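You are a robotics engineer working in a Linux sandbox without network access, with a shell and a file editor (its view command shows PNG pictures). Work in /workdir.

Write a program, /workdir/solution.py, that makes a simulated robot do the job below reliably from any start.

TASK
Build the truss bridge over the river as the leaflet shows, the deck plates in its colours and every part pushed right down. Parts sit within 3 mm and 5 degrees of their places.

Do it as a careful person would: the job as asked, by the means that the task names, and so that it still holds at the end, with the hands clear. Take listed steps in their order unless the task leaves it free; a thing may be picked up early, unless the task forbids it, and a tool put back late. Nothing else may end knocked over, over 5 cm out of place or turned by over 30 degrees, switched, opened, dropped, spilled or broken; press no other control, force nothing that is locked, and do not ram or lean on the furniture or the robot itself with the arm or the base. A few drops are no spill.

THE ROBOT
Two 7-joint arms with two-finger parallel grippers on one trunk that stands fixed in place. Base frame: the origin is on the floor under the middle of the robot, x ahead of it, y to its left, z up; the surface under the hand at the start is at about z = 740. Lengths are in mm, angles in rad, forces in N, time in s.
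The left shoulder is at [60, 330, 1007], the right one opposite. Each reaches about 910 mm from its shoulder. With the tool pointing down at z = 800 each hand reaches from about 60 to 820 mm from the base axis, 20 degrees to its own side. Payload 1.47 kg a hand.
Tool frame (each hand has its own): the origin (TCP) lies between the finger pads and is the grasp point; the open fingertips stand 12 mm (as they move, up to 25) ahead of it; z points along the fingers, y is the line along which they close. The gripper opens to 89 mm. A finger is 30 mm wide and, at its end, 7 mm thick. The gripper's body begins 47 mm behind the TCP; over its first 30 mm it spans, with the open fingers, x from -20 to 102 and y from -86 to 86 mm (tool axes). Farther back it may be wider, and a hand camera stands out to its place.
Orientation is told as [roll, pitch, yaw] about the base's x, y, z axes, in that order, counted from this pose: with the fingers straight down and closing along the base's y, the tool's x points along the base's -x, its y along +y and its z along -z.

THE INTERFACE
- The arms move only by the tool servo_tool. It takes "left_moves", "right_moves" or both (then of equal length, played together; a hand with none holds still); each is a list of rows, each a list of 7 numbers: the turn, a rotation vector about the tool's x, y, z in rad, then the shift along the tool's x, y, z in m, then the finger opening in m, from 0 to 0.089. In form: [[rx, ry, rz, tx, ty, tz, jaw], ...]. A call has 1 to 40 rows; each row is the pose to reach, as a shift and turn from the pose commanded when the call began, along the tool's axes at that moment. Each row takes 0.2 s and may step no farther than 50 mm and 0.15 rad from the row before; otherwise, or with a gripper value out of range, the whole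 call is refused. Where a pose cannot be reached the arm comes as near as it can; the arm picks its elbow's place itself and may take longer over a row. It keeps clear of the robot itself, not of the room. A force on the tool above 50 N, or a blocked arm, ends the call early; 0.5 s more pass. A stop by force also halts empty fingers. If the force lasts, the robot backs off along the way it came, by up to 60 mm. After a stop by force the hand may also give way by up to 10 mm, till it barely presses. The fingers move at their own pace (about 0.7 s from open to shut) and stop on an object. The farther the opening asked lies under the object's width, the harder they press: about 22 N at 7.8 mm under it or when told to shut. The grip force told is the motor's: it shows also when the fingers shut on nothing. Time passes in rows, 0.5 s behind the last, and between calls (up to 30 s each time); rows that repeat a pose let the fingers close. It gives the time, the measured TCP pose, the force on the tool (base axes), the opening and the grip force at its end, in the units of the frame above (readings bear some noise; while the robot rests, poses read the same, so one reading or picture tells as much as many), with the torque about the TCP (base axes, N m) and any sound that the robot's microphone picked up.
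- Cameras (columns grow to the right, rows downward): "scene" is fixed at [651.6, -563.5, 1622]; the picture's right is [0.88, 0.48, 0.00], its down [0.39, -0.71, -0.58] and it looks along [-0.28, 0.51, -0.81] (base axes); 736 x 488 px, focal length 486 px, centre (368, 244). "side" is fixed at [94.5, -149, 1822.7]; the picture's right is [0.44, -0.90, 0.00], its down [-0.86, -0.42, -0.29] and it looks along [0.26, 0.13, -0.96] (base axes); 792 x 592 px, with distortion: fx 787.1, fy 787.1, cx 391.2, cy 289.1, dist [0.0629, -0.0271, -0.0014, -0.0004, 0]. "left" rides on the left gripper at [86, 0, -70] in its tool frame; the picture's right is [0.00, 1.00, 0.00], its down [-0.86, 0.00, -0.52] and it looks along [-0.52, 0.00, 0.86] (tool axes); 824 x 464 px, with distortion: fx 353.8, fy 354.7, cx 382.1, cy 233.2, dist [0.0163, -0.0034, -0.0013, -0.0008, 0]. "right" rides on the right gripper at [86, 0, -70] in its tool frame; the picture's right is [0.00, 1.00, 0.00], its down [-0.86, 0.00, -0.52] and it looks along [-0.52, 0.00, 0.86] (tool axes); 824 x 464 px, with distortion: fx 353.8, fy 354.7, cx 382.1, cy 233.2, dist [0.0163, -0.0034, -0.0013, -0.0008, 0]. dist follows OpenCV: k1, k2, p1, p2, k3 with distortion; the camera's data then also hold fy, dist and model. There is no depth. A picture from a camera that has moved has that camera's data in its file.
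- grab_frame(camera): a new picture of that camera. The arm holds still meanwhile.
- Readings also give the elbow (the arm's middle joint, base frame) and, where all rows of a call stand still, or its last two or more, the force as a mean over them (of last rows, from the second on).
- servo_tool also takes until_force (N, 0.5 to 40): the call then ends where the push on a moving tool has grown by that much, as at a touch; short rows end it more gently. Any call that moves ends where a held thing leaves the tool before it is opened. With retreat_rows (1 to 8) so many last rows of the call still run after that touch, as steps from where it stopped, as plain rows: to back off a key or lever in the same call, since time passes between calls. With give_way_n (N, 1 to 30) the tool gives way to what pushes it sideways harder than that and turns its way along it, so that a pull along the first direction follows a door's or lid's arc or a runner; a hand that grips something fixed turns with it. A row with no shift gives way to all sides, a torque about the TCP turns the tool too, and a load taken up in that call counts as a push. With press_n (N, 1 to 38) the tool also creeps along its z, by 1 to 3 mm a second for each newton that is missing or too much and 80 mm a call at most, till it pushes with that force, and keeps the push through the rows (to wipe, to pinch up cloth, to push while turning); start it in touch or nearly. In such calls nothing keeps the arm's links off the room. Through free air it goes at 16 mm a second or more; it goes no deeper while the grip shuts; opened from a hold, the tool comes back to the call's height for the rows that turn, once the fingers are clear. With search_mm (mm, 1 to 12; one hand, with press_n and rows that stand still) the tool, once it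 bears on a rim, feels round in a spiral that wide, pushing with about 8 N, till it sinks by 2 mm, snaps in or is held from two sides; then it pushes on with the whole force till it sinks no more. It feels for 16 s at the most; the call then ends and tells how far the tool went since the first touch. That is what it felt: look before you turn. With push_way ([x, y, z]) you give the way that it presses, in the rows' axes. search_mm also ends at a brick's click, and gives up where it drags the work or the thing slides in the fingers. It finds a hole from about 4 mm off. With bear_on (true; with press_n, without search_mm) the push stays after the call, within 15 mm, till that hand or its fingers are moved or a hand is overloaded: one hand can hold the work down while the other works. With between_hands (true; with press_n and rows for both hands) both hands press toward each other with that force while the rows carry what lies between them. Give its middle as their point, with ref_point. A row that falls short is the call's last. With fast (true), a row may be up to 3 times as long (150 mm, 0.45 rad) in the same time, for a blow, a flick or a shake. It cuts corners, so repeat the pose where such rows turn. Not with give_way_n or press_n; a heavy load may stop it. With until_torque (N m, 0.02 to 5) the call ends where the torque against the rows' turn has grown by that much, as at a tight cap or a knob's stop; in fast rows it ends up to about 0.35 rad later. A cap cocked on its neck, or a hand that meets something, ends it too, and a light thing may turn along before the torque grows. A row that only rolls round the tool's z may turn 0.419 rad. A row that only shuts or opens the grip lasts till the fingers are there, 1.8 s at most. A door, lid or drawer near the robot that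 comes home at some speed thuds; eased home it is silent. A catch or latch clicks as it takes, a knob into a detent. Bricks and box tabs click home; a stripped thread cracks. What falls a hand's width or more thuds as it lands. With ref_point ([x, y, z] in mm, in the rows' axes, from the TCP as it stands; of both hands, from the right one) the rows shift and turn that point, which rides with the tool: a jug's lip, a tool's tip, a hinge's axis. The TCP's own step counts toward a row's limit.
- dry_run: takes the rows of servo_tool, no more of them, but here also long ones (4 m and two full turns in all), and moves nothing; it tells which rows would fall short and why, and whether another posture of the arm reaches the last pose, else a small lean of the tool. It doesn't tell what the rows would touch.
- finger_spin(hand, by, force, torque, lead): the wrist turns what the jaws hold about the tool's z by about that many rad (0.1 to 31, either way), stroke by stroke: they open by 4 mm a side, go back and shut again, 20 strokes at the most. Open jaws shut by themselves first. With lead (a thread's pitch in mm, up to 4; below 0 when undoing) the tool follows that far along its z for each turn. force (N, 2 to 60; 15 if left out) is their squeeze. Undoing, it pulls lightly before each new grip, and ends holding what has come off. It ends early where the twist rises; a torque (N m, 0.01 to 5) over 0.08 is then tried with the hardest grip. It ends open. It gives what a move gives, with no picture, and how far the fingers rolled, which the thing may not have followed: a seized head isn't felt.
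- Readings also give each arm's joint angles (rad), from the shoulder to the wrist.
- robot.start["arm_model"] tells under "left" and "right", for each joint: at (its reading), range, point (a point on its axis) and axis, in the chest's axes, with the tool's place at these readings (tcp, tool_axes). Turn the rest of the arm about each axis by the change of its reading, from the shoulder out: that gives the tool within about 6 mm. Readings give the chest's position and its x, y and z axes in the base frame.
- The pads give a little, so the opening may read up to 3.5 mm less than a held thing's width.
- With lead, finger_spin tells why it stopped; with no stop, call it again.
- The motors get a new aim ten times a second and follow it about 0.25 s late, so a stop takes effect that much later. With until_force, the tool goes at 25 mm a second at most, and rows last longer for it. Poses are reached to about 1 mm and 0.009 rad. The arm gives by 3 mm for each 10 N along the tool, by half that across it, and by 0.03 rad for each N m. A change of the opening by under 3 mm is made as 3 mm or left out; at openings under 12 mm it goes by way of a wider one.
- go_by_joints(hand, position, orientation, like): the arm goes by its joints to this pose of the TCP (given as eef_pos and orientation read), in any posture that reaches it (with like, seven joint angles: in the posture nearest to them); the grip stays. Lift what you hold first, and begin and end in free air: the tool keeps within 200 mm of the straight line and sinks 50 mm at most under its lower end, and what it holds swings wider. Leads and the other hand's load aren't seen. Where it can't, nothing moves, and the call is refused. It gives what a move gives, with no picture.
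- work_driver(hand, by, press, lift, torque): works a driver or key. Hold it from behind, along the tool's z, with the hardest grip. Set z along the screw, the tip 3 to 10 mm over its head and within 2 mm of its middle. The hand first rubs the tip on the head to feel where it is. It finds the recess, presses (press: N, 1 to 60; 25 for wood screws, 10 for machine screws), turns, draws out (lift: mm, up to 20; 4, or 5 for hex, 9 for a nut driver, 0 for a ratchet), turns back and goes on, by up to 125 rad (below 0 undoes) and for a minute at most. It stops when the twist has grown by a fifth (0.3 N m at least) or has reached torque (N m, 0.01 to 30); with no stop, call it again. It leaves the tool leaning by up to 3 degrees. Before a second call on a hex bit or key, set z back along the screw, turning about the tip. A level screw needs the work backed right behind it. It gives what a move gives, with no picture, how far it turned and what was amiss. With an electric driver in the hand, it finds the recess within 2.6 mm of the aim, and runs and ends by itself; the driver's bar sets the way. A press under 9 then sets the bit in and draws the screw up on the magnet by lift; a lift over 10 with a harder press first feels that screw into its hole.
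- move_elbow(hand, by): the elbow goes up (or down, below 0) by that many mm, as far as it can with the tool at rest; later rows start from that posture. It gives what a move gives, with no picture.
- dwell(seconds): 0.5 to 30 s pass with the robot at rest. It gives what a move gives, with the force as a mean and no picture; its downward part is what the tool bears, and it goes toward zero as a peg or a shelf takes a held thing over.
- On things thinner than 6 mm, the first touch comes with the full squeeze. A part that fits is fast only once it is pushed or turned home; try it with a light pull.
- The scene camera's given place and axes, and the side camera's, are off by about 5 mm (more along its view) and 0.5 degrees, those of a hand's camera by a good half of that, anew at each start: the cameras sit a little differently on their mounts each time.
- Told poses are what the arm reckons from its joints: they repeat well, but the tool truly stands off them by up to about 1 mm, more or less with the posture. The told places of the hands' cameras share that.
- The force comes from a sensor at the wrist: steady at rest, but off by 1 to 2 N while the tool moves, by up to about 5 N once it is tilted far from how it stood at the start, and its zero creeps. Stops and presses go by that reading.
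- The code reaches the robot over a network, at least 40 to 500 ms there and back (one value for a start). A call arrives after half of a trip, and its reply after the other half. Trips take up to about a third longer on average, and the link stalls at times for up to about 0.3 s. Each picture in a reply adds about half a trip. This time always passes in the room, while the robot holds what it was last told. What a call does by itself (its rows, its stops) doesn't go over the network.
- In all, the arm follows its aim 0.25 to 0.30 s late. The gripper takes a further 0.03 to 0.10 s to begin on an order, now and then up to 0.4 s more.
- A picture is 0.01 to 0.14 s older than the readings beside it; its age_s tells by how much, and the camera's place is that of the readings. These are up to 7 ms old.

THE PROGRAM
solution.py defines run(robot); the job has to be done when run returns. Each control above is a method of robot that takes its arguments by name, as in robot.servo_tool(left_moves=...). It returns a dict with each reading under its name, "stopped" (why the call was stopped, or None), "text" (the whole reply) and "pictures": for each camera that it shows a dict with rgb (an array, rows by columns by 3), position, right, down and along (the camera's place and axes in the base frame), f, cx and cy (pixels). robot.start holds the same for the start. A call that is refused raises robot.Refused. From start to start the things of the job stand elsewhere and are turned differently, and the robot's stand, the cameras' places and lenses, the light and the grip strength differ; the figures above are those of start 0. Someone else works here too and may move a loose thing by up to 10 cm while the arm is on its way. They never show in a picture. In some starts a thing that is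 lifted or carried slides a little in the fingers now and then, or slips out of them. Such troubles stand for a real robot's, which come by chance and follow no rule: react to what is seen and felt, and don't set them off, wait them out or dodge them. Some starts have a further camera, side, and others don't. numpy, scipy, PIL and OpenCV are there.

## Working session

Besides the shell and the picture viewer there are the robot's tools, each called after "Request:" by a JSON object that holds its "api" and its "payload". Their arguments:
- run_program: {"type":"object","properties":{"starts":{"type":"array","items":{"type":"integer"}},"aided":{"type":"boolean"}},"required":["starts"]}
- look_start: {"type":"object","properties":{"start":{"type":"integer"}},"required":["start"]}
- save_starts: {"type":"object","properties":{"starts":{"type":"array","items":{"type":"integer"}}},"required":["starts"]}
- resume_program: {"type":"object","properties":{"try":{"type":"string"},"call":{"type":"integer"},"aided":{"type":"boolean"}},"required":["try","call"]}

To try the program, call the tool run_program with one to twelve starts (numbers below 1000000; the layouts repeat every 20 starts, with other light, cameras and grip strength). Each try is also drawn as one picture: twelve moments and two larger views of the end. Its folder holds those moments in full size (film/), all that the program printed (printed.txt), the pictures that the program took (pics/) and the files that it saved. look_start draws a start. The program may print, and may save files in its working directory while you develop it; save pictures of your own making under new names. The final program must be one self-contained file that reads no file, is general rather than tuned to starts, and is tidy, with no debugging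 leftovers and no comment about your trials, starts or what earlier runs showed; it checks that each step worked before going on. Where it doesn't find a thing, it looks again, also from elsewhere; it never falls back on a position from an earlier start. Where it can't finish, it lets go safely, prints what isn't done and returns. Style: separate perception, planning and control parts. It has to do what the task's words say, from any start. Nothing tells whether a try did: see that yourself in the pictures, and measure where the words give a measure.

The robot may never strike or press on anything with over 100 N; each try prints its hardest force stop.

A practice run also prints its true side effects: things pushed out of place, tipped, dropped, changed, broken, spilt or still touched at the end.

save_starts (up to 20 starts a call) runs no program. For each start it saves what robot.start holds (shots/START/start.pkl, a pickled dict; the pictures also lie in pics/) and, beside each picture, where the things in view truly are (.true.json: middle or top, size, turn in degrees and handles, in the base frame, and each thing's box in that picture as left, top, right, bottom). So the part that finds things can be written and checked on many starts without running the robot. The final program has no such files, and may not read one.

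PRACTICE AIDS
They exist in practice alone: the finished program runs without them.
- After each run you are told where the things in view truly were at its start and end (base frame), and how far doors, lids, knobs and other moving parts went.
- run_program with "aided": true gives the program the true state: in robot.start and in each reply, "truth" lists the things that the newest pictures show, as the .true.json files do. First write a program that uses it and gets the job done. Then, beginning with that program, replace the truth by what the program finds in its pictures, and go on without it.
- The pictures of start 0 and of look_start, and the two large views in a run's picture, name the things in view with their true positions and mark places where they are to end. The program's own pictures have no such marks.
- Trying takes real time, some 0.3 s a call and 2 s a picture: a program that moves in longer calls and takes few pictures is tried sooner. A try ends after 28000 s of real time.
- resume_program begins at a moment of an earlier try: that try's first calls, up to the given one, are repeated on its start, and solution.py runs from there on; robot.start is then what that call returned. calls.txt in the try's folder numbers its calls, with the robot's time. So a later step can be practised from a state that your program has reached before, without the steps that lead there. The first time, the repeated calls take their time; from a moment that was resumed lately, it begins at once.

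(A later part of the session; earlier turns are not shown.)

```bash
cd /workdir && cat dev/e_plan.py dev/d_ctl.py
```

```text
# ----------------------------------------------------------------------------
# Planning: the order of building, grasps and routes
# ----------------------------------------------------------------------------

STANDOFF = 80.0


class Place:
    """Where a part goes. It sits by two points of its own on the places under it."""

    def __init__(self, shape, tint, position, yaw, seats):
        self.shape, self.tint, self.seats = shape, tint, seats
        self.nominal = pose(position, rot(EZ * yaw))
        self.part = None

    @property
    def name(self):
        kind = f"{self.tint} plate" if self.shape is PLATE else self.shape.name
        return f"the {kind} at ({self.nominal[0, 3]:.0f}, {self.nominal[1, 3]:.0f}) on the base"

    @property
    def supports(self):
        return list(dict.fromkeys(under for under, _ in self.seats))

    def goal(self):
        """The part's pose on the supports as they were last seen."""
        own = np.array([point for _, point in self.seats], float)
        found = np.array([apply(under.part.frame @ inverse(under.nominal) @ self.nominal, point)
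                          for under, point in self.seats])
        yaws = [np.arctan2(*(points[1] - points[0])[1::-1]) for points in (own, found)]
        axes = rot(EZ * (yaws[1] - yaws[0]))
        return pose(found.mean(0) - axes @ own.mean(0), axes)

    def turned_like(self, frame):
        """A part fits both ways round: gives the half turn, or none, that relates a pose to the goal."""
        return pose(axes=rot(EZ * np.pi * (frame[:3, 0] @ self.goal()[:3, 0] < 0)))

    def seats_well(self, frame, rise=2.5):
        """Whether a part at that pose is in its place and right down.

        Pegs and slots leave a part that is right down no room to be off sideways by a little.
        """
        errors = np.array([apply(frame @ self.turned_like(frame), point) - apply(self.goal(), point)
                           for _, point in self.seats])
        return np.abs(errors).max() < 5.5 and errors[:, 2].max() < rise and frame[2, 2] > np.cos(0.08)


def building_steps(base, tints):
    """The leaflet's steps in their order; each is a list of places."""
    ground, crosswise = Place(BASE, None, (0, 0, 0), 0, []), np.pi / 2
    ground.part = base
    piers = [Place(PIER, "wood", (x, 0, 27), crosswise, [(ground, (a, 0, -20)) for a in (-25, 25)])
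             for x in PIER_PLACES]
    girder = Place(GIRDER, "wood", (0, 0, 52), 0,
                   [(pier, (x, 0, -5)) for pier, x in zip(piers, PIER_PLACES)])
    plates = [Place(PLATE, tint, (x, 0, 62), 0, [(girder, (0, y, -5)) for y in (-14, 14)])
              for x, tint in zip(PLATE_PLACES, tints)]
    trusses = [Place(TRUSS, "wood", (0, y, 84.5), 0,
                     [(pier, (x, 0, -37.5)) for pier, x in zip(piers, PIER_PLACES)])
               for y in TRUSS_PLACES]
    ties = [Place(TIE, "wood", (x, 0, 124), crosswise,
                  [(truss, (y, 0, -2)) for truss, y in zip(trusses, TRUSS_PLACES)])
            for x in TIE_PLACES]
    return [piers, [girder], plates[2:4], plates[1::3], plates[::5], trusses[:1], trusses[1:],
            ties[::2], ties[1:2]]


class Grasp:
    """A way to hold a part. `hold` is the tool's pose in the part's frame."""

    def __init__(self, hold, width, cost):
        self.hold, self.width, self.cost = hold, width, cost


def pad_contact(shape, tip):
    """Where pads whose tips are at that pose would meet a part: its width between them,
    its middle, the area touched and the centre of that area. None if they do not grip."""
    points = apply(tip, grid(np.arange(-17, 17.1, 2), [0], np.arange(1, -36, -2)))
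    inside = (np.abs(apply(inverse(tip), points)[:, 0]) < 15.5) & (apply(inverse(tip), points)[:, 2] < 0)
    solids, across = shape.solids, tip[:3, 1]
    local = (points - solids.frames[:, None, :3, 3]) @ solids.frames[:, :3, :3]
    own_across = np.abs(across @ solids.frames[:, :3, :3])
    met = ((np.abs(local) < solids.halves[:, None]) | (own_across[:, None] > 0.9)).all(2)
    faces, areas = [], []
    for side in (-1, 1):
        extent = side * solids.frames[:, :3, 3] @ across + (own_across * solids.halves).sum(1)
        heights = np.where(met, extent[:, None], -np.inf).max(0)
        faces.append(heights.max())
        areas.append(inside & (heights > heights.max() - 0.3))
    both = areas[0] & areas[1]
    if both.sum() * 4 < 80:
        return None
    return sum(faces), (faces[1] - faces[0]) / 2, both.sum() * 4, points[both].mean(0)


@functools.cache
def grasps(shape, up):
    """The grasps of a part that has that face up, the surest first."""
    up, found = np.array(up), []
    thickness = shape.size @ np.abs(up)
    for across in np.vstack([np.eye(3), -np.eye(3)]):
        if abs(across @ up) > 0.5 or shape.size @ np.abs(across) > 76:
            continue
        side = np.cross(across, up)
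        length = min(shape.size @ np.abs(side), 130)
        for pitch, offset, share in itertools.product(
                np.radians(np.arange(-60, 61, 15)),
                (0, -0.15, 0.15, -0.25, 0.25, -0.35, 0.35, -0.42, 0.42), (1, 0.8, 0.62, 0.45, 0.3)):
            corner = 15 * abs(np.sin(pitch))
            depth = share * min(thickness - 1.5, 19 + corner)
            approach = -np.cos(pitch) * up - np.sin(pitch) * side
            tip = pose(offset * length * side + (thickness / 2 - depth + corner) * up,
                       np.array([np.cross(across, approach), across, approach]).T)
            contact = pad_contact(shape, tip)
            if contact:
                width, middle, area, centre = contact
                hold = nudged(tip, [0, middle, -finger_reach(width - 2), 0, 0, 0])
                lever = abs(centre @ side) * (0.04 if shape is not TIE else 0.02)
                found.append(Grasp(hold, width, 2 * abs(pitch) + lever + 300 / area + 2 * (1 - share)))
    return sorted(found, key=lambda grasp: grasp.cost)


def strut_grasps(face):
    """Grasps of a truss by a diagonal, from one face. They slant so that the hand can both
    take it up lying and hold it upright."""
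    found = []
    for strut, pitch, depth in itertools.product(TRUSS.solids.frames[2:6], (0.85, 0.7, 1.0), (8, 4.5, 2.2)):
        upward = strut[:3, 0] * np.sign(strut[2, 0])
        approach = -np.cos(pitch) * face - np.sin(pitch) * upward
        across = np.sin(pitch) * face - np.cos(pitch) * upward
        tip = pose(strut[:3, 3] - depth * face + 15 * across,
                   np.array([across, np.cross(approach, across), approach]).T)
        cost = 4 / depth + 2 * abs(pitch - 0.85) + 0.01 * abs(strut[0, 3])
        found.append(Grasp(backed(tip, finger_reach(7)), 9.0, cost))
    return sorted(found, key=lambda grasp: grasp.cost)


class Move:
    """One carry of a part, to its place in the bridge or to a spot on the board."""

    def __init__(self, hand, part, grasp, jaw, target, release, place):
        self.hand, self.part, self.grasp, self.jaw = hand, part, grasp, jaw
        self.target, self.release, self.place = target, release, place
        self.pick, self.width, self.origin = part.frame @ grasp.hold, grasp.width, part.frame


class Drag:
    """A slide of a part under the shut fingertips, to where it can be grasped."""

    def __init__(self, hand, part, pick, shift):
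        self.hand, self.part, self.pick, self.shift = hand, part, pick, shift
        self.jaw, self.width, self.origin = 0.0, 0.0, part.frame


def backed(tool, distance):
    return shifted(tool, -distance * tool[:3, 2])


class Planner:
    OUTSKIRTS = mirrored((505, 900, -185, 600, -18, 4), (560, 900, -185, 600, -18, 100))
    SPOTS = np.vstack([grid(range(200, 351, 25), range(-90, 151, 30), [0]),
                       grid((420, 460), range(-60, 181, 40), [0]), grid((0, 50, 100), [-95], [0])])

    def __init__(self, bench, chains):
        self.bench, self.chains = bench, chains
        self.outskirts = self.OUTSKIRTS.moved(bench.site)
        self.failed = []

    def hands_for(self, position):
        """The hands that may work at a position, the nearer first."""
        left = position[1] - self.bench.site[1, 3] * 0.7
        hands = HANDS if left > 0 else HANDS[::-1]
        return hands if abs(left) < 130 else hands[:1]

    def reach_cost(self, hand, tool):
        chain = self.chains[hand]
        joints = chain.posture(tool)
        if joints is None or chain.leeway(joints) < 0 or \
                chain.forearm(joints).clearance(self.bench.leaflet) < 15:
            return np.inf
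        return 2 * max(0, 0.2 - chain.leeway(joints)) + 3 * max(0, 0.35 - chain.wrist_bend(joints))

    def tool_cost(self, hand, tool, width, spares, obstacles):
        """What speaks against closing or opening the fingers at a pose, and the opening for it."""
        if tool[2, 2] > -0.45 or abs(tool[2, 1]) > 0.8 or \
                fingers(width).moved(tool).clearance(obstacles, 1) < 0.3:
            return np.inf, None
        options = []
        for rank, spare in enumerate(spares):
            jaw = min(width + spare, WIDEST)
            shape = gripper(jaw)
            swept = sum((shape.moved(backed(tool, back)) for back in (20, 45, STANDOFF)), shape.moved(tool))
            if swept.clearance(obstacles, 1) > 0.3:
                tight = shape.grown([2.5, 2.5, 0]).moved(tool).clearance(obstacles, 1) < 0
                options.append((0.5 * rank + 1.2 * tight + (swept.clearance(self.outskirts, 1) < 0), jaw))
                if not tight:
                    break
        if not options:
            return np.inf, None
        cost, jaw = min(options)
        cost += 3 * max(0, abs(tool[2, 1]) - 0.3)
        cost += 2 * sum(gap(tool, other)[0] < 10 and gap(tool, other)[1] < 0.2 for other in self.failed)
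        lift = np.clip(self.bench.table + 130 - tool[2, 3], 40, 90) * EZ
        stops = [tool, shifted(tool, lift), backed(tool, STANDOFF)]
        if tool[2, 2] > -0.95:
            stops.append(shifted(stops[2], lift / 2))
        return cost + 2 * max(self.reach_cost(hand, stop) for stop in stops), jaw

    def direct(self, part, place, limit):
        """The best single carry of a part into its place, if one costs less than the limit."""
        obstacles, goal = self.bench.obstacles(part), place.goal()
        goals = [goal, nudged(goal, [0, 0, 0, 0, 0, np.pi])]
        if part.shape is PLATE and part.frame[2, 2] < 0:
            part.frame = part.frame @ HALF_TURN
        lowest, best = limit, None
        for rank, hand in enumerate(self.hands_for(part.frame[:3, 3])):
            for grasp in grasps(part.shape, tuple(upper_face(part.frame))):
                if grasp.cost >= lowest:
                    break
                cost = grasp.cost + 0.5 * rank + 2 * np.arccos(np.clip(-grasp.hold[2, 2], -1, 1)) ** 2
                if cost >= lowest:
                    continue
                pick, ends = part.frame @ grasp.hold, []
                for goal in goals:
                    end_cost, release = self.tool_cost(hand, goal @ grasp.hold, grasp.width, (12, 7), obstacles)
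                    turns = [self.chains[hand].wrist_turn(tool, 0) for tool in (pick, goal @ grasp.hold)]
                    ends.append((end_cost + 0.05 * np.ptp(turns), release, goal))
                end_cost, release, goal = min(ends, key=lambda end: end[0])
                if cost + end_cost >= lowest:
                    continue
                start_cost, jaw = self.tool_cost(hand, pick, grasp.width, (18, 9), obstacles)
                if cost + end_cost + start_cost < lowest:
                    lowest = cost + end_cost + start_cost
                    best = Move(hand, part, grasp, jaw, goal, release, place)
        return best

    def free_poses(self, hand, part, up):
        """Poses on the board with that face up and room around them, the roomiest first."""
        side, standing, found = -self.chains[hand].side, self.bench.standing(part), []
        for spot, yaw in itertools.product(self.SPOTS * [side, 1, 1], np.arange(4) * np.pi / 4):
            frame = self.bench.site @ pose(spot + 40 * EZ, rot(EZ * yaw) @ align(up, EZ))
            frame = self.bench.laid_flat(part.shape, frame)
            room = Solids(frame, part.shape.size / 2).clearance(standing + self.bench.grounds[2], 45)
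            if room > 14 and np.abs(self.bench.slope(part.shape, frame)).max() < 0.01:
                found.append((room - 0.03 * np.hypot(abs(spot[0]) - 230, spot[1]), frame))
        found.sort(key=lambda item: -item[0])
        return [frame @ pose(axes=rot(up * turn)) for _, frame in found for turn in (0, np.pi)]

    def set_down(self, hand, grasp, poses, obstacles):
        """The carries with one grasp that end in one of some poses."""
        for target in poses:
            cost, release = self.tool_cost(hand, target @ grasp.hold, grasp.width, (20,), obstacles)
            if cost < 1.5:
                yield target, release

    def leads_on(self, part, frame, suits):
        before, part.frame = part.frame, frame
        suited = suits(part)
        part.frame = before
        return suited

    def dragged(self, part, suits):
        """A drag after which `suits` holds, or None."""
        obstacles, middle = self.bench.obstacles(part), part.frame[:3, 3]
        if part.shape is TRUSS:
            return None
        central = np.linalg.norm(part.solids.frames[:, :2, 3] - middle[:2], axis=1) < 12
        top = part.solids.corners()[central, :, 2].max()
        hand, touches = self.hands_for(middle)[0], []
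        for lean, swing, turn in itertools.product((0.3, 0.55, -0.3, 0.85), (0, -0.6, 0.6), (0, np.pi)):
            heading = self.chains[hand].bearing(middle) + swing
            tool = pose(middle, rot(EZ * heading) @ rot(-EY * lean) @ tool_axes(turn))
            corners = fingers(0).moved(tool).corners().reshape(-1, 3)
            tip = corners[corners[:, 2] < corners[:, 2].min() + 0.5].mean(0)
            touches.append(shifted(tool, [*middle[:2], top] - tip))
        touches = sorted(((self.tool_cost(hand, tool, 0, (4,), obstacles)[0] + 2 * tool[2, 2], tool)
                          for tool in touches), key=lambda touch: touch[0])
        ways = np.roll(spokes(8), len(self.failed), 0) @ self.bench.site[:3, :3].T
        # Dragged across a side that is narrow for its height, a part tips instead of sliding.
        height = part.shape.size @ np.abs(upper_face(part.frame))
        ways = ways[(np.abs(ways @ part.frame[:3, :3]) * height < 0.7 * part.shape.size).all(1)]
        for shift in np.vstack([far * ways for far in (45, 90, 140)]):
            rooms = [part.solids.moved(pose(share * shift + 2 * EZ)).clearance(obstacles, 1)
                     for share in np.linspace(0, 1, 7)]
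            if min(rooms) < min(rooms[0], 1) - 0.5:
                continue
            usable = [tool for cost, tool in touches[:4] if np.isfinite(
                cost + self.tool_cost(hand, shifted(tool, shift), 0, (4,), obstacles)[0])]
            if usable and self.leads_on(part, shifted(part.frame, shift), suits):
                return Drag(hand, part, usable[0], shift)
        return None

    def carrying_grasps(self, hand, part, ups, obstacles):
        """The best few grasps with which a part can be set down with one of some faces up."""
        up, options, usable = upper_face(part.frame), [], []
        for grasp, new_up in itertools.product(grasps(part.shape, tuple(up)), ups):
            lean = np.arccos(np.clip(-grasp.hold[:3, 2] @ new_up, -1, 1))
            if lean < 1.1 and abs(grasp.hold[:3, 1] @ new_up) < 0.5:
                options.append((grasp.cost + 4 * lean ** 2 * (new_up @ up < 0.5), grasp, new_up))
        for cost, grasp, new_up in sorted(options, key=lambda option: option[0]):
            if len(usable) >= 6 and cost > usable[5][0]:
                break
            lowest = (gripper(grasp.width).moved(grasp.hold).corners() @ new_up).min()
            room = lowest - (part.shape.solids.corners() @ new_up).min()
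            if room > 1:
                extra, jaw = self.tool_cost(hand, part.frame @ grasp.hold, grasp.width, (18, 9), obstacles)
                if np.isfinite(extra):
                    usable.append((cost + extra + (room < 2.5), grasp, new_up, jaw))
                    usable.sort(key=lambda option: option[0])
        return [option[1:] for option in usable[:6]]

    def staged(self, part, ups, suits):
        """A carry to a free spot, with one of some faces up, after which `suits` holds."""
        obstacles = self.bench.obstacles(part)
        for hand in self.hands_for(part.frame[:3, 3]):
            free = {tuple(up): self.free_poses(hand, part, up)[:120] for up in ups}
            for grasp, up, jaw in self.carrying_grasps(hand, part, ups, obstacles):
                ends = self.set_down(hand, grasp, free[tuple(up)], obstacles)
                for target, release in itertools.islice(ends, 4):
                    if self.leads_on(part, target, suits):
                        return Move(hand, part, grasp, jaw, target, release, None)
        return None

    def righted(self, part):
        """The best carry of a fallen truss into a free slot, or None."""
        obstacles, options = self.bench.obstacles(part), []
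        slots = [slot @ pose(axes=rot(EZ * turn)) for slot in self.bench.free_slots(TRUSS) for turn in (0, np.pi)]
        for hand, grasp in itertools.product(self.hands_for(part.frame[:3, 3]),
                                             strut_grasps(EY if part.frame[2, 1] > 0 else -EY)):
            cost, jaw = self.tool_cost(hand, part.frame @ grasp.hold, grasp.width, (12, 7), obstacles)
            for slot in slots if np.isfinite(cost) else ():
                end_cost, release = self.tool_cost(hand, slot @ grasp.hold, grasp.width, (12,), obstacles)
                options.append((grasp.cost + cost + end_cost, Move(hand, part, grasp, jaw, slot, release, None)))
        cost, move = min(options, key=lambda option: option[0], default=(np.inf, None))
        return move if np.isfinite(cost) else None

    def towards(self, part, place):
        """The carry into its place, or one that tips a lying part on towards upright."""
        move, up = self.direct(part, place, 4.5), upper_face(part.frame)
        if move is None and part.shape is TRUSS and self.bench.slot_at(TRUSS, part.frame) is None:
            move = self.righted(part)
        if move is None and part.shape in (PIER, TIE) and up[2] < 0.5:
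            move = self.staged(part, [EZ] if up[0] else [EX, -EX], lambda part: self.towards(part, place))
        return move

    def by_carrying(self, part, place):
        return (self.towards(part, place)
                or self.staged(part, [upper_face(part.frame)], lambda part: self.towards(part, place))
                or self.direct(part, place, 9))

    def making_room(self, part, suits):
        """A move of a loose neighbour after which `suits` holds, or None."""
        for other in self.bench.loose():
            if other is not part and other.solids.clearance(part.solids, 70) < 70 and \
                    self.leads_on(other, shifted(other.frame, -1000 * EZ), suits):
                move = self.staged(other, [upper_face(other.frame)], suits) or self.dragged(other, suits)
                if move:
                    return move
        return None

    def plan(self, part, place):
        """The next thing to do to bring a part into its place, or None."""
        def suits(_):
            return self.by_carrying(part, place)

        return suits(part) or self.making_room(part, suits) or self.dragged(part, suits)

    def revise(self, move):
        """Adapts a move to the part's newly measured pose; tells whether it is still good."""
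        distance, angle = gap(move.origin, move.part.frame)
        move.pick, move.origin = move.part.frame @ inverse(move.origin) @ move.pick, move.part.frame
        cost, _ = self.tool_cost(move.hand, move.pick, move.width, (move.jaw - move.width,),
                                 self.bench.obstacles(move.part))
        return distance < 10 and angle < 0.2 and np.isfinite(cost)

    def lookouts(self, hand, target, distance, turn):
        """Tool poses from which the hand's camera sees a point: from above and from two sides."""
        chain, obstacles, found = self.chains[hand], self.bench.obstacles(), []
        for pitches in ((0.45, 0.2), (0, 0.2, 0.45), (0, 0.2, 0.45)):
            for pitch, yaw in itertools.product(pitches, np.array([3, 2, 6, 1, 5, 7, 4]) * np.pi / 4):
                yaw = chain.bearing(target) + chain.side * (yaw + turn)
                axes = tool_axes(yaw, pitch)
                eye = target - distance * axes @ CAMERA_SIGHT
                tool = pose(eye - axes @ CAMERA_SEAT, axes)
                if all(abs(wrap(yaw - other)) > 1.2 for other, _ in found) and \
                        gripper(WIDEST).moved(tool).clearance(obstacles) > 25 and \
                        not self.bench.leaflet.hide(target[None], eye)[0] and \
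                        np.isfinite(self.reach_cost(hand, tool)):
                    found.append((yaw, tool))
                    break
        return [tool for _, tool in sorted(found, key=lambda item: chain.side * item[0])]

    def aside(self, hand, tool, opening):
        """A pose beside the given one for a second picture, or None."""
        obstacles, ways = self.bench.obstacles(), (70 * tool[:3, 1], -70 * tool[:3, 1])
        for way, rise in itertools.product(sorted(ways, key=lambda way: way[0]), (10, 40)):
            poses = [shifted(tool, share * (way + rise * EZ)) for share in (0.3, 0.6, 1)]
            if all(gripper(opening).moved(stop).clearance(obstacles) > 12 for stop in poses) and \
                    np.isfinite(self.reach_cost(hand, poses[-1])):
                return poses[-1]
        return None

    def route(self, hand, start, joints, goal, load, obstacles, lowest):
        """Poses to pass on the way to a goal: up, across and down. `load` rides on the tool."""
        chain, options = self.chains[hand], []

        def room(first, stops):
            poses = [first] + chain.path(first, joints, stops, 20, 0.15)
            return min(load.moved(tool).clearance(obstacles, 15) for tool in poses), poses

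        def raised(tool, height):
            return shifted(tool, EZ * max(0, height - load.moved(tool).corners()[..., 2].min()))

        for height, bulge in itertools.product(self.bench.table + np.arange(lowest, 300, 20), (0, 70, -70, 140)):
            ends = raised(start, height), raised(goal, height)
            across, poses = room(ends[0], ends[1:])
            stops = [*ends, goal]
            if bulge:
                stops.insert(1, shifted(poses[len(poses) // 2], -bulge * self.bench.site[:3, 1]))
                across, poses = room(ends[0], stops[1:3])
            if across < 3 or not all(chain.reaches(tool) for tool in poses[4::4] + poses[-1:]):
                continue
            if all(room(low, [high])[0] > min(3, room(low, [low])[0] - 1)
                   for low, high in zip((start, goal), ends)):
                if across >= 15:
                    return stops
                options.append((across, stops))
        return max(options, key=lambda option: option[0])[1] if options else None


# ----------------------------------------------------------------------------
# Control: one arm
# ----------------------------------------------------------------------------

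class Setback(Exception):
    """A step did not work out as planned."""


class Arm:
    """An arm with its gripper and camera. `aim` is the pose last commanded."""

    TURN = 0.14

    def __init__(self, robot, hand, readings):
        self.robot, self.hand, self.readings = robot, hand, readings
        chest = pose(readings["chest position"], np.array(readings["chest axes"]).T)
        self.chain = Chain(robot.start["arm_model"][hand], chest)
        self.side = self.chain.side
        self.aim, self.jaw = self.pose, min(self.opening, WIDEST)
        picture = robot.start["pictures"][hand]
        axes = Rotation.from_matrix(np.array([picture[k] for k in ("right", "down", "along")]).T)
        self.seat, self.cast = inverse(self.pose) @ pose(picture["position"], axes.as_matrix()), None

    @property
    def pose(self):
        roll, pitch, yaw = self.readings[self.hand + "_orientation"]
        return pose(self.readings[self.hand + "_eef_pos"], tool_axes(yaw, pitch, roll))

    @property
    def opening(self):
        return self.readings[self.hand + "_opening"]

    @property
    def joints(self):
        return np.array(self.readings[self.hand + "_joint angles"])

    @property
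    def tangled(self):
        """Whether the shoulder or the wrist has flipped over or is about to."""
        return abs(self.joints[2]) > 1.8 or abs(self.joints[4]) > 2.2 or self.joints[5] < 0.15

    def look(self):
        picture = self.robot.grab_frame(camera=self.hand)["pictures"][self.hand]
        return View(picture, self.pose, self.opening, self.seat, self.cast)

    def play(self, poses, **options):
        """One call through some poses; tells whether the last one was reached."""
        steps = [inverse(self.aim) @ tool for tool in poses]
        rows = [[*rotvec(step[:3, :3]), *(step[:3, 3] / 1000), self.jaw / 1000] for step in steps]
        reply = self.robot.servo_tool(**{self.hand + "_moves": rows}, **options)
        self.readings.update(reply)
        stopped, (distance, angle) = reply["stopped"] or "", gap(poses[-1], self.pose)
        if "now the measured one" in stopped or angle > 0.02:
            self.aim = self.pose
        else:
            self.aim = pose((self.pose if distance > 1.3 else poses[-1])[:3, 3], poses[-1][:3, :3])
        if "left the tool" in stopped:
            raise Setback("The part slipped out of the fingers.")
        return not stopped and distance < 12 and angle < 0.06

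    def move(self, *stops, stride=30.0, **options):
        """Goes straight from stop to stop; tells whether the last one was reached."""
        poses = self.chain.path(self.aim, self.joints, stops, stride, self.TURN)
        while poses:
            turned = np.cumsum([gap(a, b)[1] for a, b in zip([self.aim] + poses, poses[:40])])
            count = int(np.sum(turned < 3.0))
            if not self.play(poses[:count], **options):
                return False
            poses = poses[count:]
        return True

    def swing(self, goal):
        """Goes by the joints, high in the free air, into the posture with the elbow upright."""
        yaw, pitch, roll = Rotation.from_matrix(goal[:3, :3] @ FINGERS_DOWN).as_euler("ZYX")
        try:
            self.readings.update(self.robot.go_by_joints(
                hand=self.hand, position=goal[:3, 3].tolist(), orientation=[roll, pitch, yaw],
                like=self.chain.posture(goal).tolist()))
            self.aim = self.pose
        except self.robot.Refused:
            self.move(goal)

    def raise_elbow(self):
        """The elbow sags sideways over long moves, which takes reach from the wrist."""
        upright = self.chain.posture(self.aim)
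        if upright is None:
            return
        sag = self.chain.forward(upright)[1][3] - self.chain.forward(self.joints)[1][3]
        if np.linalg.norm(sag) > 70 and sag[2] > 5:
            try:
                self.readings.update(self.robot.move_elbow(hand=self.hand, by=float(sag[2])))
            except self.robot.Refused:
                pass

    def grip(self, jaw):
        self.jaw = float(np.clip(jaw, 0, WIDEST))
        self.play([self.aim] * 3)

    def press(self, force, poses, slant=0.0, **options):
        """Pushes down, whatever way the fingers point, and by `slant` towards the shoulder."""
        way = unit(slant * unit((self.chain.shoulder - self.aim[:3, 3]) * [1, 1, 0]) - EZ)
        self.play(poses, press_n=force, push_way=(way @ self.aim[:3, :3]).tolist(), **options)
```

```bash
cd /workdir && export OMP_NUM_THREADS=1 OPENBLAS_NUM_THREADS=1 && (python v/t8.py 0 2 > v/t8a.txt 2>&1 &) ; (python v/t8.py 1 2 > v/t8b.txt 2>&1 &) ; cat dev/p_view.py dev/q_find.py
```

```text
# ----------------------------------------------------------------------------
# Perception: pictures and the fitting of shapes to their edges
# ----------------------------------------------------------------------------

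# Each tint is a region of log(red / green), log(blue / green), bounded by lines.
TINTS = {
    "red": [(1, 0, 0.55)],
    "yellow": [(-0.7, -0.7, 0.3), (1, 0, -0.17)],
    "blue": [(-0.7, 0.7, 0.25), (0, 1, 0.08)],
    "green": [(-1, 0, 0.15), (0, -1, 0.18)],
    "wood": [(0.7, -0.7, 0.12), (0.7, 0.7, -0.34), (-1, 0, -0.58), (1, 0, -0.1)],
}


class View:
    """One picture from a hand's camera, which has its seat in the frame of the tool."""

    def __init__(self, picture, tool, opening, seat, cast=None):
        self.tool, self.frame = tool, tool @ seat
        self.focal = np.array([picture["f"], picture.get("fy", picture["f"])])
        self.centre = np.array([picture["cx"], picture["cy"]]) - 0.5
        self.distortion = np.array(picture.get("dist", np.zeros(5)), float)
        self.tone = cv2.GaussianBlur(np.asarray(picture["rgb"], np.float32), (0, 0), 0.7)
        self.size = np.array(self.tone.shape[1::-1])
        self.chroma = np.log((self.tone[..., ::2] + 8) / (self.tone[..., 1:2] + 8))
        self.cast = np.median(self.chroma[::8, ::8], (0, 1)) if cast is None else cast
        self.blockers = fingers(opening).grown(1).moved(tool)
        self.masks = {}

    @property
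    def eye(self):
        return self.frame[:3, 3]

    def project(self, points):
        local = (points - self.eye) @ self.frame[:3, :3]
        flat = np.clip(local[..., :2] / np.maximum(local[..., 2:], 1.0), -2, 2)
        x, y = flat[..., 0], flat[..., 1]
        k1, k2, p1, p2, k3 = self.distortion
        r2 = x * x + y * y
        gain = 1 + r2 * (k1 + r2 * (k2 + r2 * k3))
        bent = np.stack([x * gain + 2 * p1 * x * y + p2 * (r2 + 2 * x * x),
                         y * gain + 2 * p2 * x * y + p1 * (r2 + 2 * y * y)], -1)
        return bent * self.focal + self.centre

    def on_level(self, pixels, z):
        """Where the rays through these pixels meet a level plane."""
        matrix = np.vstack([np.c_[np.diag(self.focal), self.centre], EZ])
        flat = cv2.undistortPoints(np.reshape(pixels, (-1, 1, 2)).astype(float), matrix,
                                   self.distortion)[:, 0]
        rays = np.c_[flat, np.ones(len(flat))] @ self.frame[:3, :3].T
        return self.eye + rays * (z - self.eye[2]) / np.minimum(rays[:, 2:], -0.05)

    def shows(self, points, border=3):
        pixels = self.project(points)
        inside = ((pixels > border) & (pixels < self.size - 1 - border)).all(-1)
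        return inside & ((points - self.eye) @ self.frame[:3, 2] > 10) & \
            ~self.blockers.hide(points, self.eye)

    def mask(self, tint):
        """How surely (0 to 1) each pixel has that tint."""
        if tint not in self.masks:
            red, blue = np.moveaxis(self.chroma - self.cast, 2, 0)
            overexposed = self.tone[..., 0] > 248
            red = np.where(overexposed, np.maximum(red, np.minimum(-0.8 * blue, 0.15)), red)
            inside = np.min([a * red + b * blue - limit for a, b, limit in TINTS[tint]], 0)
            self.masks[tint] = np.clip(0.5 + inside / 0.1, 0, 1).astype(np.float32)
        return self.masks[tint]

    def covered(self, solids):
        """The pixels on which some solids appear."""
        image = np.zeros(self.size[::-1], np.uint8)
        for corners in solids.corners():
            cv2.fillConvexPoly(image, cv2.convexHull(self.project(corners).astype(np.int32)), 1)
        return image > 0


def sample(image, pixels):
    grid = np.asarray(pixels, np.float32).reshape(len(pixels), -1, 2)
    values = cv2.remap(image, grid, None, cv2.INTER_LINEAR, borderMode=cv2.BORDER_REPLICATE)
    return values.reshape(pixels.shape[:-1] + image.shape[2:])


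def edge_normals(view, points, along, outward):
    """Edge points in a picture: their pixels, the way across the edge (outward in an
    outline), their motion that way per mm of shift, and which lie in the outline."""
    pixels = view.project(points)
    motion = (view.project(points[:, None] + 0.1 * np.eye(3)) - pixels[:, None]) / 0.1
    normal = unit(np.einsum("ni,nij->nj", along, motion))[:, ::-1] * [1, -1]
    leaving = np.einsum("ni,nij,nj->n", outward, motion, normal)
    normal[leaving < 0] *= -1
    return pixels, normal, np.einsum("nij,nj->ni", motion, normal), leaving != 0


def match_edges(view, shape, frame, reach, blockers=Solids(), mask=None):
    """Finds in a picture the edges of a shape that lies about at `frame`.

    Gives the edge points, how each moves across its edge per mm of shift, how far
    off (px) the edge was found, and how clear it is (0 to 1).
    """
    pixel_size = np.linalg.norm(frame[:3, 3] - view.eye) / view.focal[0]
    points, along, outward = shape.edges(frame, view.eye, creases=reach < 3 or reach * pixel_size < 2.3)
    shown = view.shows(points) & ~blockers.hide(points, view.eye)
    points = points[shown]
    if not len(points):
        return points, points, np.zeros(0), np.zeros(0)
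    pixels, normal, motion, outline = edge_normals(view, points, along[shown], outward[shown])
    tangent = normal[:, ::-1] * [1, -1]

    steps = np.arange(-2 * reach - 4, 2 * reach + 5) / 2
    line = pixels[:, None] + normal[:, None] * steps[:, None]
    profile = sum(sample(view.tone, line + k * tangent[:, None]) for k in (-1.2, 0, 1.2)) / 3
    slope = np.linalg.norm(profile[:, 5:-3] - profile[:, 3:-5], axis=2)
    slope /= np.sqrt(profile[:, 4:-4].mean(2) / 128 + 0.1)
    merit = np.sqrt(slope) * np.exp(-0.5 * (steps[4:-4] / (0.6 * reach)) ** 2)
    fitting = np.ones_like(merit)
    if mask is not None:
        own = sample(mask, line)
        before, after = own[:, :-8], own[:, 8:]
        fitting = 0.2 + 0.8 * np.where(outline[:, None], before * (1 - after), np.maximum(before, after))
    peaks = (slope[:, 1:-1] >= slope[:, :-2]) & (slope[:, 1:-1] > slope[:, 2:])
    best = np.argmax((merit * fitting)[:, 1:-1] * peaks, 1) + 1
    before, at, after = (slope[np.arange(len(best)), best + k] for k in (-1, 0, 1))
    offset = steps[4:-4][best] + np.clip((after - before) / (4 * (2 * at - before - after) + 1e-6), -0.5, 0.5)
    clarity = peaks.any(1) * fitting[np.arange(len(best)), best] * at ** 2 / (at ** 2 + 8 ** 2)
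    return points, motion, offset, clarity


def levers(points, motion, centre, axes):
    """How edge points move in the picture as their body shifts and turns about `centre`."""
    return np.c_[motion @ axes, np.cross(points - centre, motion) @ axes]


def robust_step(jacobian, offset, clarity, reach, strayed, spread):
    """The change that best explains the offsets, held back by a prior of that spread."""
    step, stiffness = np.zeros(len(spread)), 1 / np.square(spread)
    for scale in np.geomspace(reach, max(0.4, reach / 5), 5):
        weight = clarity / (1 + ((offset - jacobian @ step) / scale) ** 2) ** 2 / 1.5
        step = np.linalg.solve((jacobian.T * weight) @ jacobian + np.diag(stiffness),
                               (jacobian.T * weight) @ offset - stiffness * strayed)
    return step


def fit(views, shape, frame, spread, reaches, blockers=Solids(), tint=None, axes=np.eye(3)):
    """Refines a pose. `spread` is its uncertainty along and about the given axes."""
    strayed = np.zeros(6)
    for reach in reaches:
        found = [match_edges(view, shape, frame, reach, blockers, tint and view.mask(tint))
                 for view in views]
        points, motion, offset, clarity = map(np.concatenate, zip(*found))
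        step = robust_step(levers(points, motion, frame[:3, 3], axes), offset, clarity,
                           reach, strayed, spread)
        strayed += step
        frame = pose(frame[:3, 3] + axes @ step[:3], rot(axes @ step[3:]) @ frame[:3, :3])
    return frame


def support(views, shape, frame, blockers=Solids()):
    """The share of a shape's visible edge points that the pictures bear out.

    Lengthwise and crosswise edges count alike, so that any long strip does not pass.
    """
    found = [match_edges(view, shape, frame, 2, blockers) for view in views]
    _, motion, offset, clarity = map(np.concatenate, zip(*found))
    lengthwise = np.abs(unit(motion) @ frame[:3, 0]) < 0.05
    matched = clarity * np.exp(-offset ** 2 / np.maximum(1.5, 0.25 * np.square(motion).sum(1)))
    return np.mean([(matched[group].sum() + 1) / (group.sum() + 3)
                    for group in (lengthwise, ~lengthwise)])


def fit_seat(views, seat, frame):
    """Fits a hand camera's seat together with the pose of the base, whose height is known."""
    spread = [4, 4, 4, 0.01, 0.01, 0.01, 10, 10, 0.05, 0.003, 0.003, 0.05]
    strayed = np.zeros(12)
    for reach in (14, 10, 6, 4, 3, 2, 2):
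        rows = []
        for view in views:
            view.frame = view.tool @ seat
            points, motion, offset, clarity = match_edges(view, BASE, frame, reach)
            rows.append((np.c_[-levers(points, motion, view.eye, view.frame[:3, :3]),
                               levers(points, motion, frame[:3, 3], frame[:3, :3])], offset, clarity))
        step = robust_step(*map(np.concatenate, zip(*rows)), reach, strayed, spread)
        strayed += step
        seat, frame = nudged(seat, step[:6]), nudged(frame, step[6:])
    return support(views, BASE, frame), seat, frame


def calibrate(views, seat, frame):
    """The seat and the base's pose that the pictures bear out best, and how well they do."""
    worth, seat, frame = max((fit_seat(views, seat, shifted(frame, shift))
                              for shift in grid(*[range(-16, 17, 8)] * 2, [0])), key=lambda item: item[0])
    return worth, seat, pose(frame[:3, 3], align(frame[:3, 2], EZ) @ frame[:3, :3])


# ----------------------------------------------------------------------------
# Perception: finding things
# ----------------------------------------------------------------------------

BORDER = 300


class Sketch:
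    """The coarse look of a thing: the edges of its main box and spots of known tint.

    The first spot is the anchor from which a search starts.
    """

    def __init__(self, size, spots=None):
        self.shape = Shape("sketch", size, sum(size) / 18)
        self.shape.box((0, 0, 0), size)
        self.step = 14 / np.linalg.norm(size)
        steps = [np.linspace(-1, 1, 1 + 2 * int(np.ceil(side / max(size) * 2))) * (side / 2 - 4)
                 for side in size]
        inner = np.array(sorted(itertools.product(*steps), key=np.linalg.norm))
        self.spots = spots or {None: inner}
        self.anchor = next(iter(self.spots.values()))[0]

    def tints(self, tint):
        return [name or tint for name in self.spots]

    def probes(self, view, frames):
        """What to look for at some poses: for each a row of pixels, their layers and weights."""
        turn, centre = frames[:, :3, :3].transpose(0, 2, 1), frames[:, None, :3, 3]
        points, along, face, other_face = (row @ turn for row in self.shape.samples.transpose(1, 0, 2))
        points += centre
        first, second = (((view.eye - points) * side).sum(2) > 0 for side in (face, other_face))
        pixels = view.project(points)
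        normal = unit(view.project(points + along) - pixels)[..., ::-1] * [1, -1]
        normal *= np.sign(((pixels - view.project(centre)) * normal).sum(2, keepdims=True))
        way = np.round(np.arctan2(normal[..., 1], normal[..., 0]) * 8 / np.pi) % 8
        groups = [(pixels, way, first | second, 0.45), (pixels + 6 * normal, 8, first ^ second, 0.2)]
        groups += [(view.project(centre + spots @ turn), 9 + k, np.ones((len(frames), len(spots))),
                    0.35 / len(self.spots)) for k, spots in enumerate(self.spots.values())]
        rows = [(pixels, np.broadcast_to(layer, used.shape), weight * used / (used.sum(1)[:, None] + 1e-9))
                for pixels, layer, used, weight in groups]
        return [np.concatenate(column, 1) for column in zip(*rows)]


def edge_layers(view):
    """For eight directions: how clearly an edge of that direction runs near each pixel."""
    scaled = np.sqrt(view.tone * 128)
    right, down = (cv2.Sobel(scaled, -1, *order, scale=0.25) for order in ((1, 0), (0, 1)))
    xx, xy, yy = ((a * b).sum(2) for a, b in ((right, right), (right, down), (down, down)))
    layers = []
    for angle in np.arange(8) * np.pi / 4:
        power = np.maximum((xx - yy) * np.cos(angle) + 2 * xy * np.sin(angle) - 0.5 * (xx + yy), 0)
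        clear = (power / (power + 40)).astype(np.float32)
        layers.append(cv2.GaussianBlur(cv2.dilate(clear, np.ones((3, 3))), (0, 0), 1.5))
    return layers


def clue_layers(view, sketch, tint, ignored=Solids()):
    """The layers that a sketch is held against, with a border that tells nothing.

    Layers 0 to 7 are edges by direction, 8 is the lack of the first tint, and the tints follow.
    """
    masks = [view.mask(name) for name in sketch.tints(tint)]
    layers = np.array(edge_layers(view) + [1 - masks[0]] + masks)
    layers[:, view.covered(view.blockers + ignored)] = 0.45
    return np.pad(layers, ((0, 0), (BORDER, BORDER), (BORDER, BORDER)), constant_values=0.35)


def scan(view, sketch, tint, stances, ground, ignored=Solids()):
    """Rough poses at which a picture may show a thing that lies level, the likeliest first.

    A stance is a list of attitudes with the height of the anchor over the ground.
    """
    layers = clue_layers(view, sketch, tint)
    strides = np.array([1, layers.shape[2]])
    seeds = (cv2.blur(view.mask(sketch.tints(tint)[0]), (5, 5)) > 0.6) & ~view.covered(view.blockers + ignored)
    seeds = 2 * np.argwhere(seeds[::2, ::2])[:, ::-1]
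    if not len(seeds):
        return []
    found = []
    for attitudes, height in stances:
        frames = np.array([pose(-axes @ sketch.anchor, axes) for axes in attitudes])
        places = ground(view, seeds, height)
        usable = np.isfinite(places[:, 2])
        pixels, places = seeds[usable], places[usable]
        tiles = pixels // 64 @ [1, 64]
        scores, turns = np.zeros(len(pixels)), np.zeros(len(pixels), int)
        for tile in np.unique(tiles):
            members = np.nonzero(tiles == tile)[0]
            middle = places[members].mean(0)
            probes, layer, weights = sketch.probes(view, pose(middle) @ frames)
            offsets = np.clip(np.round(probes - view.project(middle)), -BORDER, BORDER)
            offsets = (offsets @ strides + layer * layers[0].size).astype(int)
            starts = (pixels[members, None] + BORDER) @ strides
            results = np.array([layers.take(starts + row[weight > 0]) @ weight[weight > 0]
                                for row, weight in zip(offsets, weights)])
            scores[members], turns[members] = results.max(0), results.argmax(0)
        for _ in range(5):
            if not scores.any():
                break
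            best = scores.argmax()
            found.append((scores[best], pose(places[best]) @ frames[turns[best]]))
            scores[np.linalg.norm(places - places[best], axis=1) < 18] = 0
    return sorted(found, key=lambda item: -item[0])


def likeness(view, layers, sketch, frames):
    """How much a picture, given by its clue layers, looks like a thing at each of some poses."""
    scores = []
    for batch in np.array_split(frames, 1 + len(frames) // 400):
        pixels, layer, weights = sketch.probes(view, batch)
        pixels = np.clip(pixels + BORDER + 0.5, 0, np.array(layers.shape[:0:-1]) - 1).astype(int)
        scores.append((layers[layer.astype(int), pixels[..., 1], pixels[..., 0]] * weights).sum(1))
    return np.concatenate(scores)


def rummage(views, sketch, tint, region, ignored, possible):
    """Rough poses, however tilted, at which several pictures may show a thing, the likeliest first.

    Random poses in the region are thinned out to the best ones and varied, round by round.
    """
    random = np.random.default_rng(len(views))
    layers = [clue_layers(view, sketch, tint, ignored) for view in views]
    points = apply(region.frames[0], random.uniform(-1, 1, (800, 800, 3)) * region.halves[0])
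    tinted = np.mean([sample(own[9], view.project(points) + BORDER) for view, own in zip(views, layers)], 0)
    if tinted.max() <= 0.6:
        return []
    turns = Rotation.random(300000, random).as_matrix()
    turns = turns[np.abs(turns[:, 2, 0]) * sketch.shape.size[0] < 90][:80000]
    frames = poses(random.choice(points[tinted > 0.6], len(turns)) - turns @ sketch.anchor, turns)
    arms = np.maximum(np.roll(sketch.shape.size, 1), np.roll(sketch.shape.size, 2)) / 2
    for count, step in ((1000, 5), (300, 3), (100, 1.5), (12, 0)):
        scores = np.mean([likeness(view, own, sketch, frames) for view, own in zip(views, layers)], 0)
        order = np.argsort(-scores)
        firsts = np.unique(frames[order, :3, 3] // 12, axis=0, return_index=True)[1]
        best = list(itertools.islice((k for k in order[np.sort(firsts)] if possible(frames[k], 2 * step)), count))
        if not best or not step:
            return list(frames[best])
        copies = np.repeat(frames[best], 30000 // count, 0)
        twists = random.normal(0, step, (len(copies), 6)) * [2, 1, 1, *(1 / arms)]
        varied = copies @ poses(twists[:, :3], Rotation.from_rotvec(twists[:, 3:]).as_matrix())
        frames = np.concatenate([frames[best], varied])


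SKETCHES = {shape: Sketch(shape.size) for shape in (PIER, GIRDER, PLATE, TIE)}
SKETCHES[BASE] = Sketch(BASE.size, {"blue": grid((0, -35, 35, -70, 70), (0, -40, 40), [7]),
                                    "green": grid((-145, -125, -90, 90, 125, 145), (-40, 40), [7])})
SKETCHES[PLAN] = Sketch(PLAN.size, {"green": grid((86, -86, 55, -55), (0, -28, 28), [0])[:8],
                                    "blue": grid((-35, -12, 12, 35), (-28, 28), [0])})
SKETCHES[TRUSS] = Sketch(TRUSS.size, {
    "green": np.vstack([apply(TRUSS.solids.frames[k], grid((0, -18, 18), [0], [0])) for k in np.arange(4, 12) % 8]),
    "wood": np.vstack([grid(range(-90, 91, 30), [0], (-33, 33)), grid((-128, 128), [0], [-33]),
                       grid(PIER_PLACES, [0], [-44])])})
RESTS = {PIER: (EZ, EY, EX), GIRDER: (EZ,), PLATE: (EZ,), TRUSS: (EY,), TIE: (EZ, EY, EX)}
HALF_TURN = pose(axes=rot(EX * np.pi))
TWINS = {PIER: [HALF_TURN], TIE: [HALF_TURN], TRUSS: [pose((x, 0, 0)) @ HALF_TURN for x in (-32, 32)]}
LOOKALIKES = {**TWINS, TIE: [pose(axes=rot(EX * k * np.pi / 2)) for k in (1, 2, 3)],
              GIRDER: [pose((x, 0, 0)) for x in np.arange(-7, 8) * 44 / 3 if x]}


def stances(shape):
    """The ways in which a loose part may lie, for `scan`."""
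    yaws = np.arange(0, 2 * np.pi if shape is TRUSS else np.pi, SKETCHES[shape].step)
    return [([rot(EZ * yaw) @ align(up, EZ) for yaw in yaws],
             (shape.solids.corners() @ up).max()) for up in RESTS[shape]]


def credit(views, shape, tint, frame, blockers=Solids()):
    """How well (0 to 1) the pictures bear out a thing at a pose, by its edges and its tints."""
    sketch, tinted = SKETCHES[shape], [np.zeros(0)]
    spots = apply(frame, np.concatenate(list(sketch.spots.values())))
    for view in views:
        pixels = view.project(spots[view.shows(spots) & ~blockers.hide(spots, view.eye)])
        if len(pixels):
            shares = np.max([sample(view.mask(name), pixels) for name in sketch.tints(tint)], 0)
            tinted.append(shares[sample(view.tone, pixels)[:, 1] < 245])
    tinted = np.concatenate(tinted)
    agreeing = (tinted.sum() + 0.5) / (len(tinted) + 0.5)
    # A truss's dark struts show less clearly than other edges, but nothing else looks like them.
    return support(views, shape, frame, blockers) * (0.4 + 0.6 * agreeing) * (1.15 if shape is TRUSS else 1)


def showing(views, frame):
    """The views that show the middle of a thing."""
    return [view for view in views if view.shows(frame[None, :3, 3], 10)[0]]


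def find_flat_thing(views, shape, attitudes, height):
    """The pose of the base or of the leaflet's plan, or None if no view shows it."""
    rough = [(score, frame, view) for view in views for score, frame in
             scan(view, SKETCHES[shape], None, [(attitudes, height)],
                  lambda view, pixels, height: view.on_level(pixels, TABLE_HEIGHT + height))]
    if not rough:
        return None
    score, frame, view = max(rough, key=lambda item: item[0])
    return fit([view], shape, frame, [8, 8, 1, 0.003, 0.003, 0.1], (9, 6, 4, 2)) if score > 0.72 else None


def find_base(views):
    attitudes = [rot(EZ * yaw) for yaw in np.arange(-np.pi, 0, SKETCHES[BASE].step)]
    return find_flat_thing(views, BASE, attitudes, BOARD_THICKNESS + BASE.size[2])


def find_plan(views, site):
    attitudes = [site[:3, :3] @ rot(EZ * yaw) @ PLAN_ON_LEAFLET[:3, :3]
                 for yaw in np.arange(-0.6, 0.61, 0.06)]
    return find_flat_thing(views, PLAN, attitudes, PLAN_ON_LEAFLET[2, 3])


def read_plan(views, frame):
    """The tints of the deck plates in the leaflet's plan, or None if one is not clear."""
    tints = []
    for x in PLATE_PLACES:
        points = apply(frame, PLAN_SCALE * grid(x + np.arange(-16, 17, 4), range(-18, 19, 6), [0]))
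        seen = [(view, points[view.shows(points)]) for view in views]
        seen = [(view, view.project(shown)) for view, shown in seen if len(shown) > 30]
        shares = [max((sample(view.mask(tint), pixels).mean() for view, pixels in seen), default=0)
                  for tint in PLATE_TINTS]
        if max(shares) < 0.35:
            return None
        tints.append(PLATE_TINTS[np.argmax(shares)])
    return tints


def board_cast(views, site):
    """A camera's colour cast, from the grey board on both sides of the base."""
    points = apply(site, grid([*range(-370, -170, 8), *range(174, 374, 8)], range(-120, 175, 8), [-7]))
    return np.median(np.concatenate([sample(view.chroma, view.project(points))[view.shows(points)]
                                     for view in views]), 0)
```

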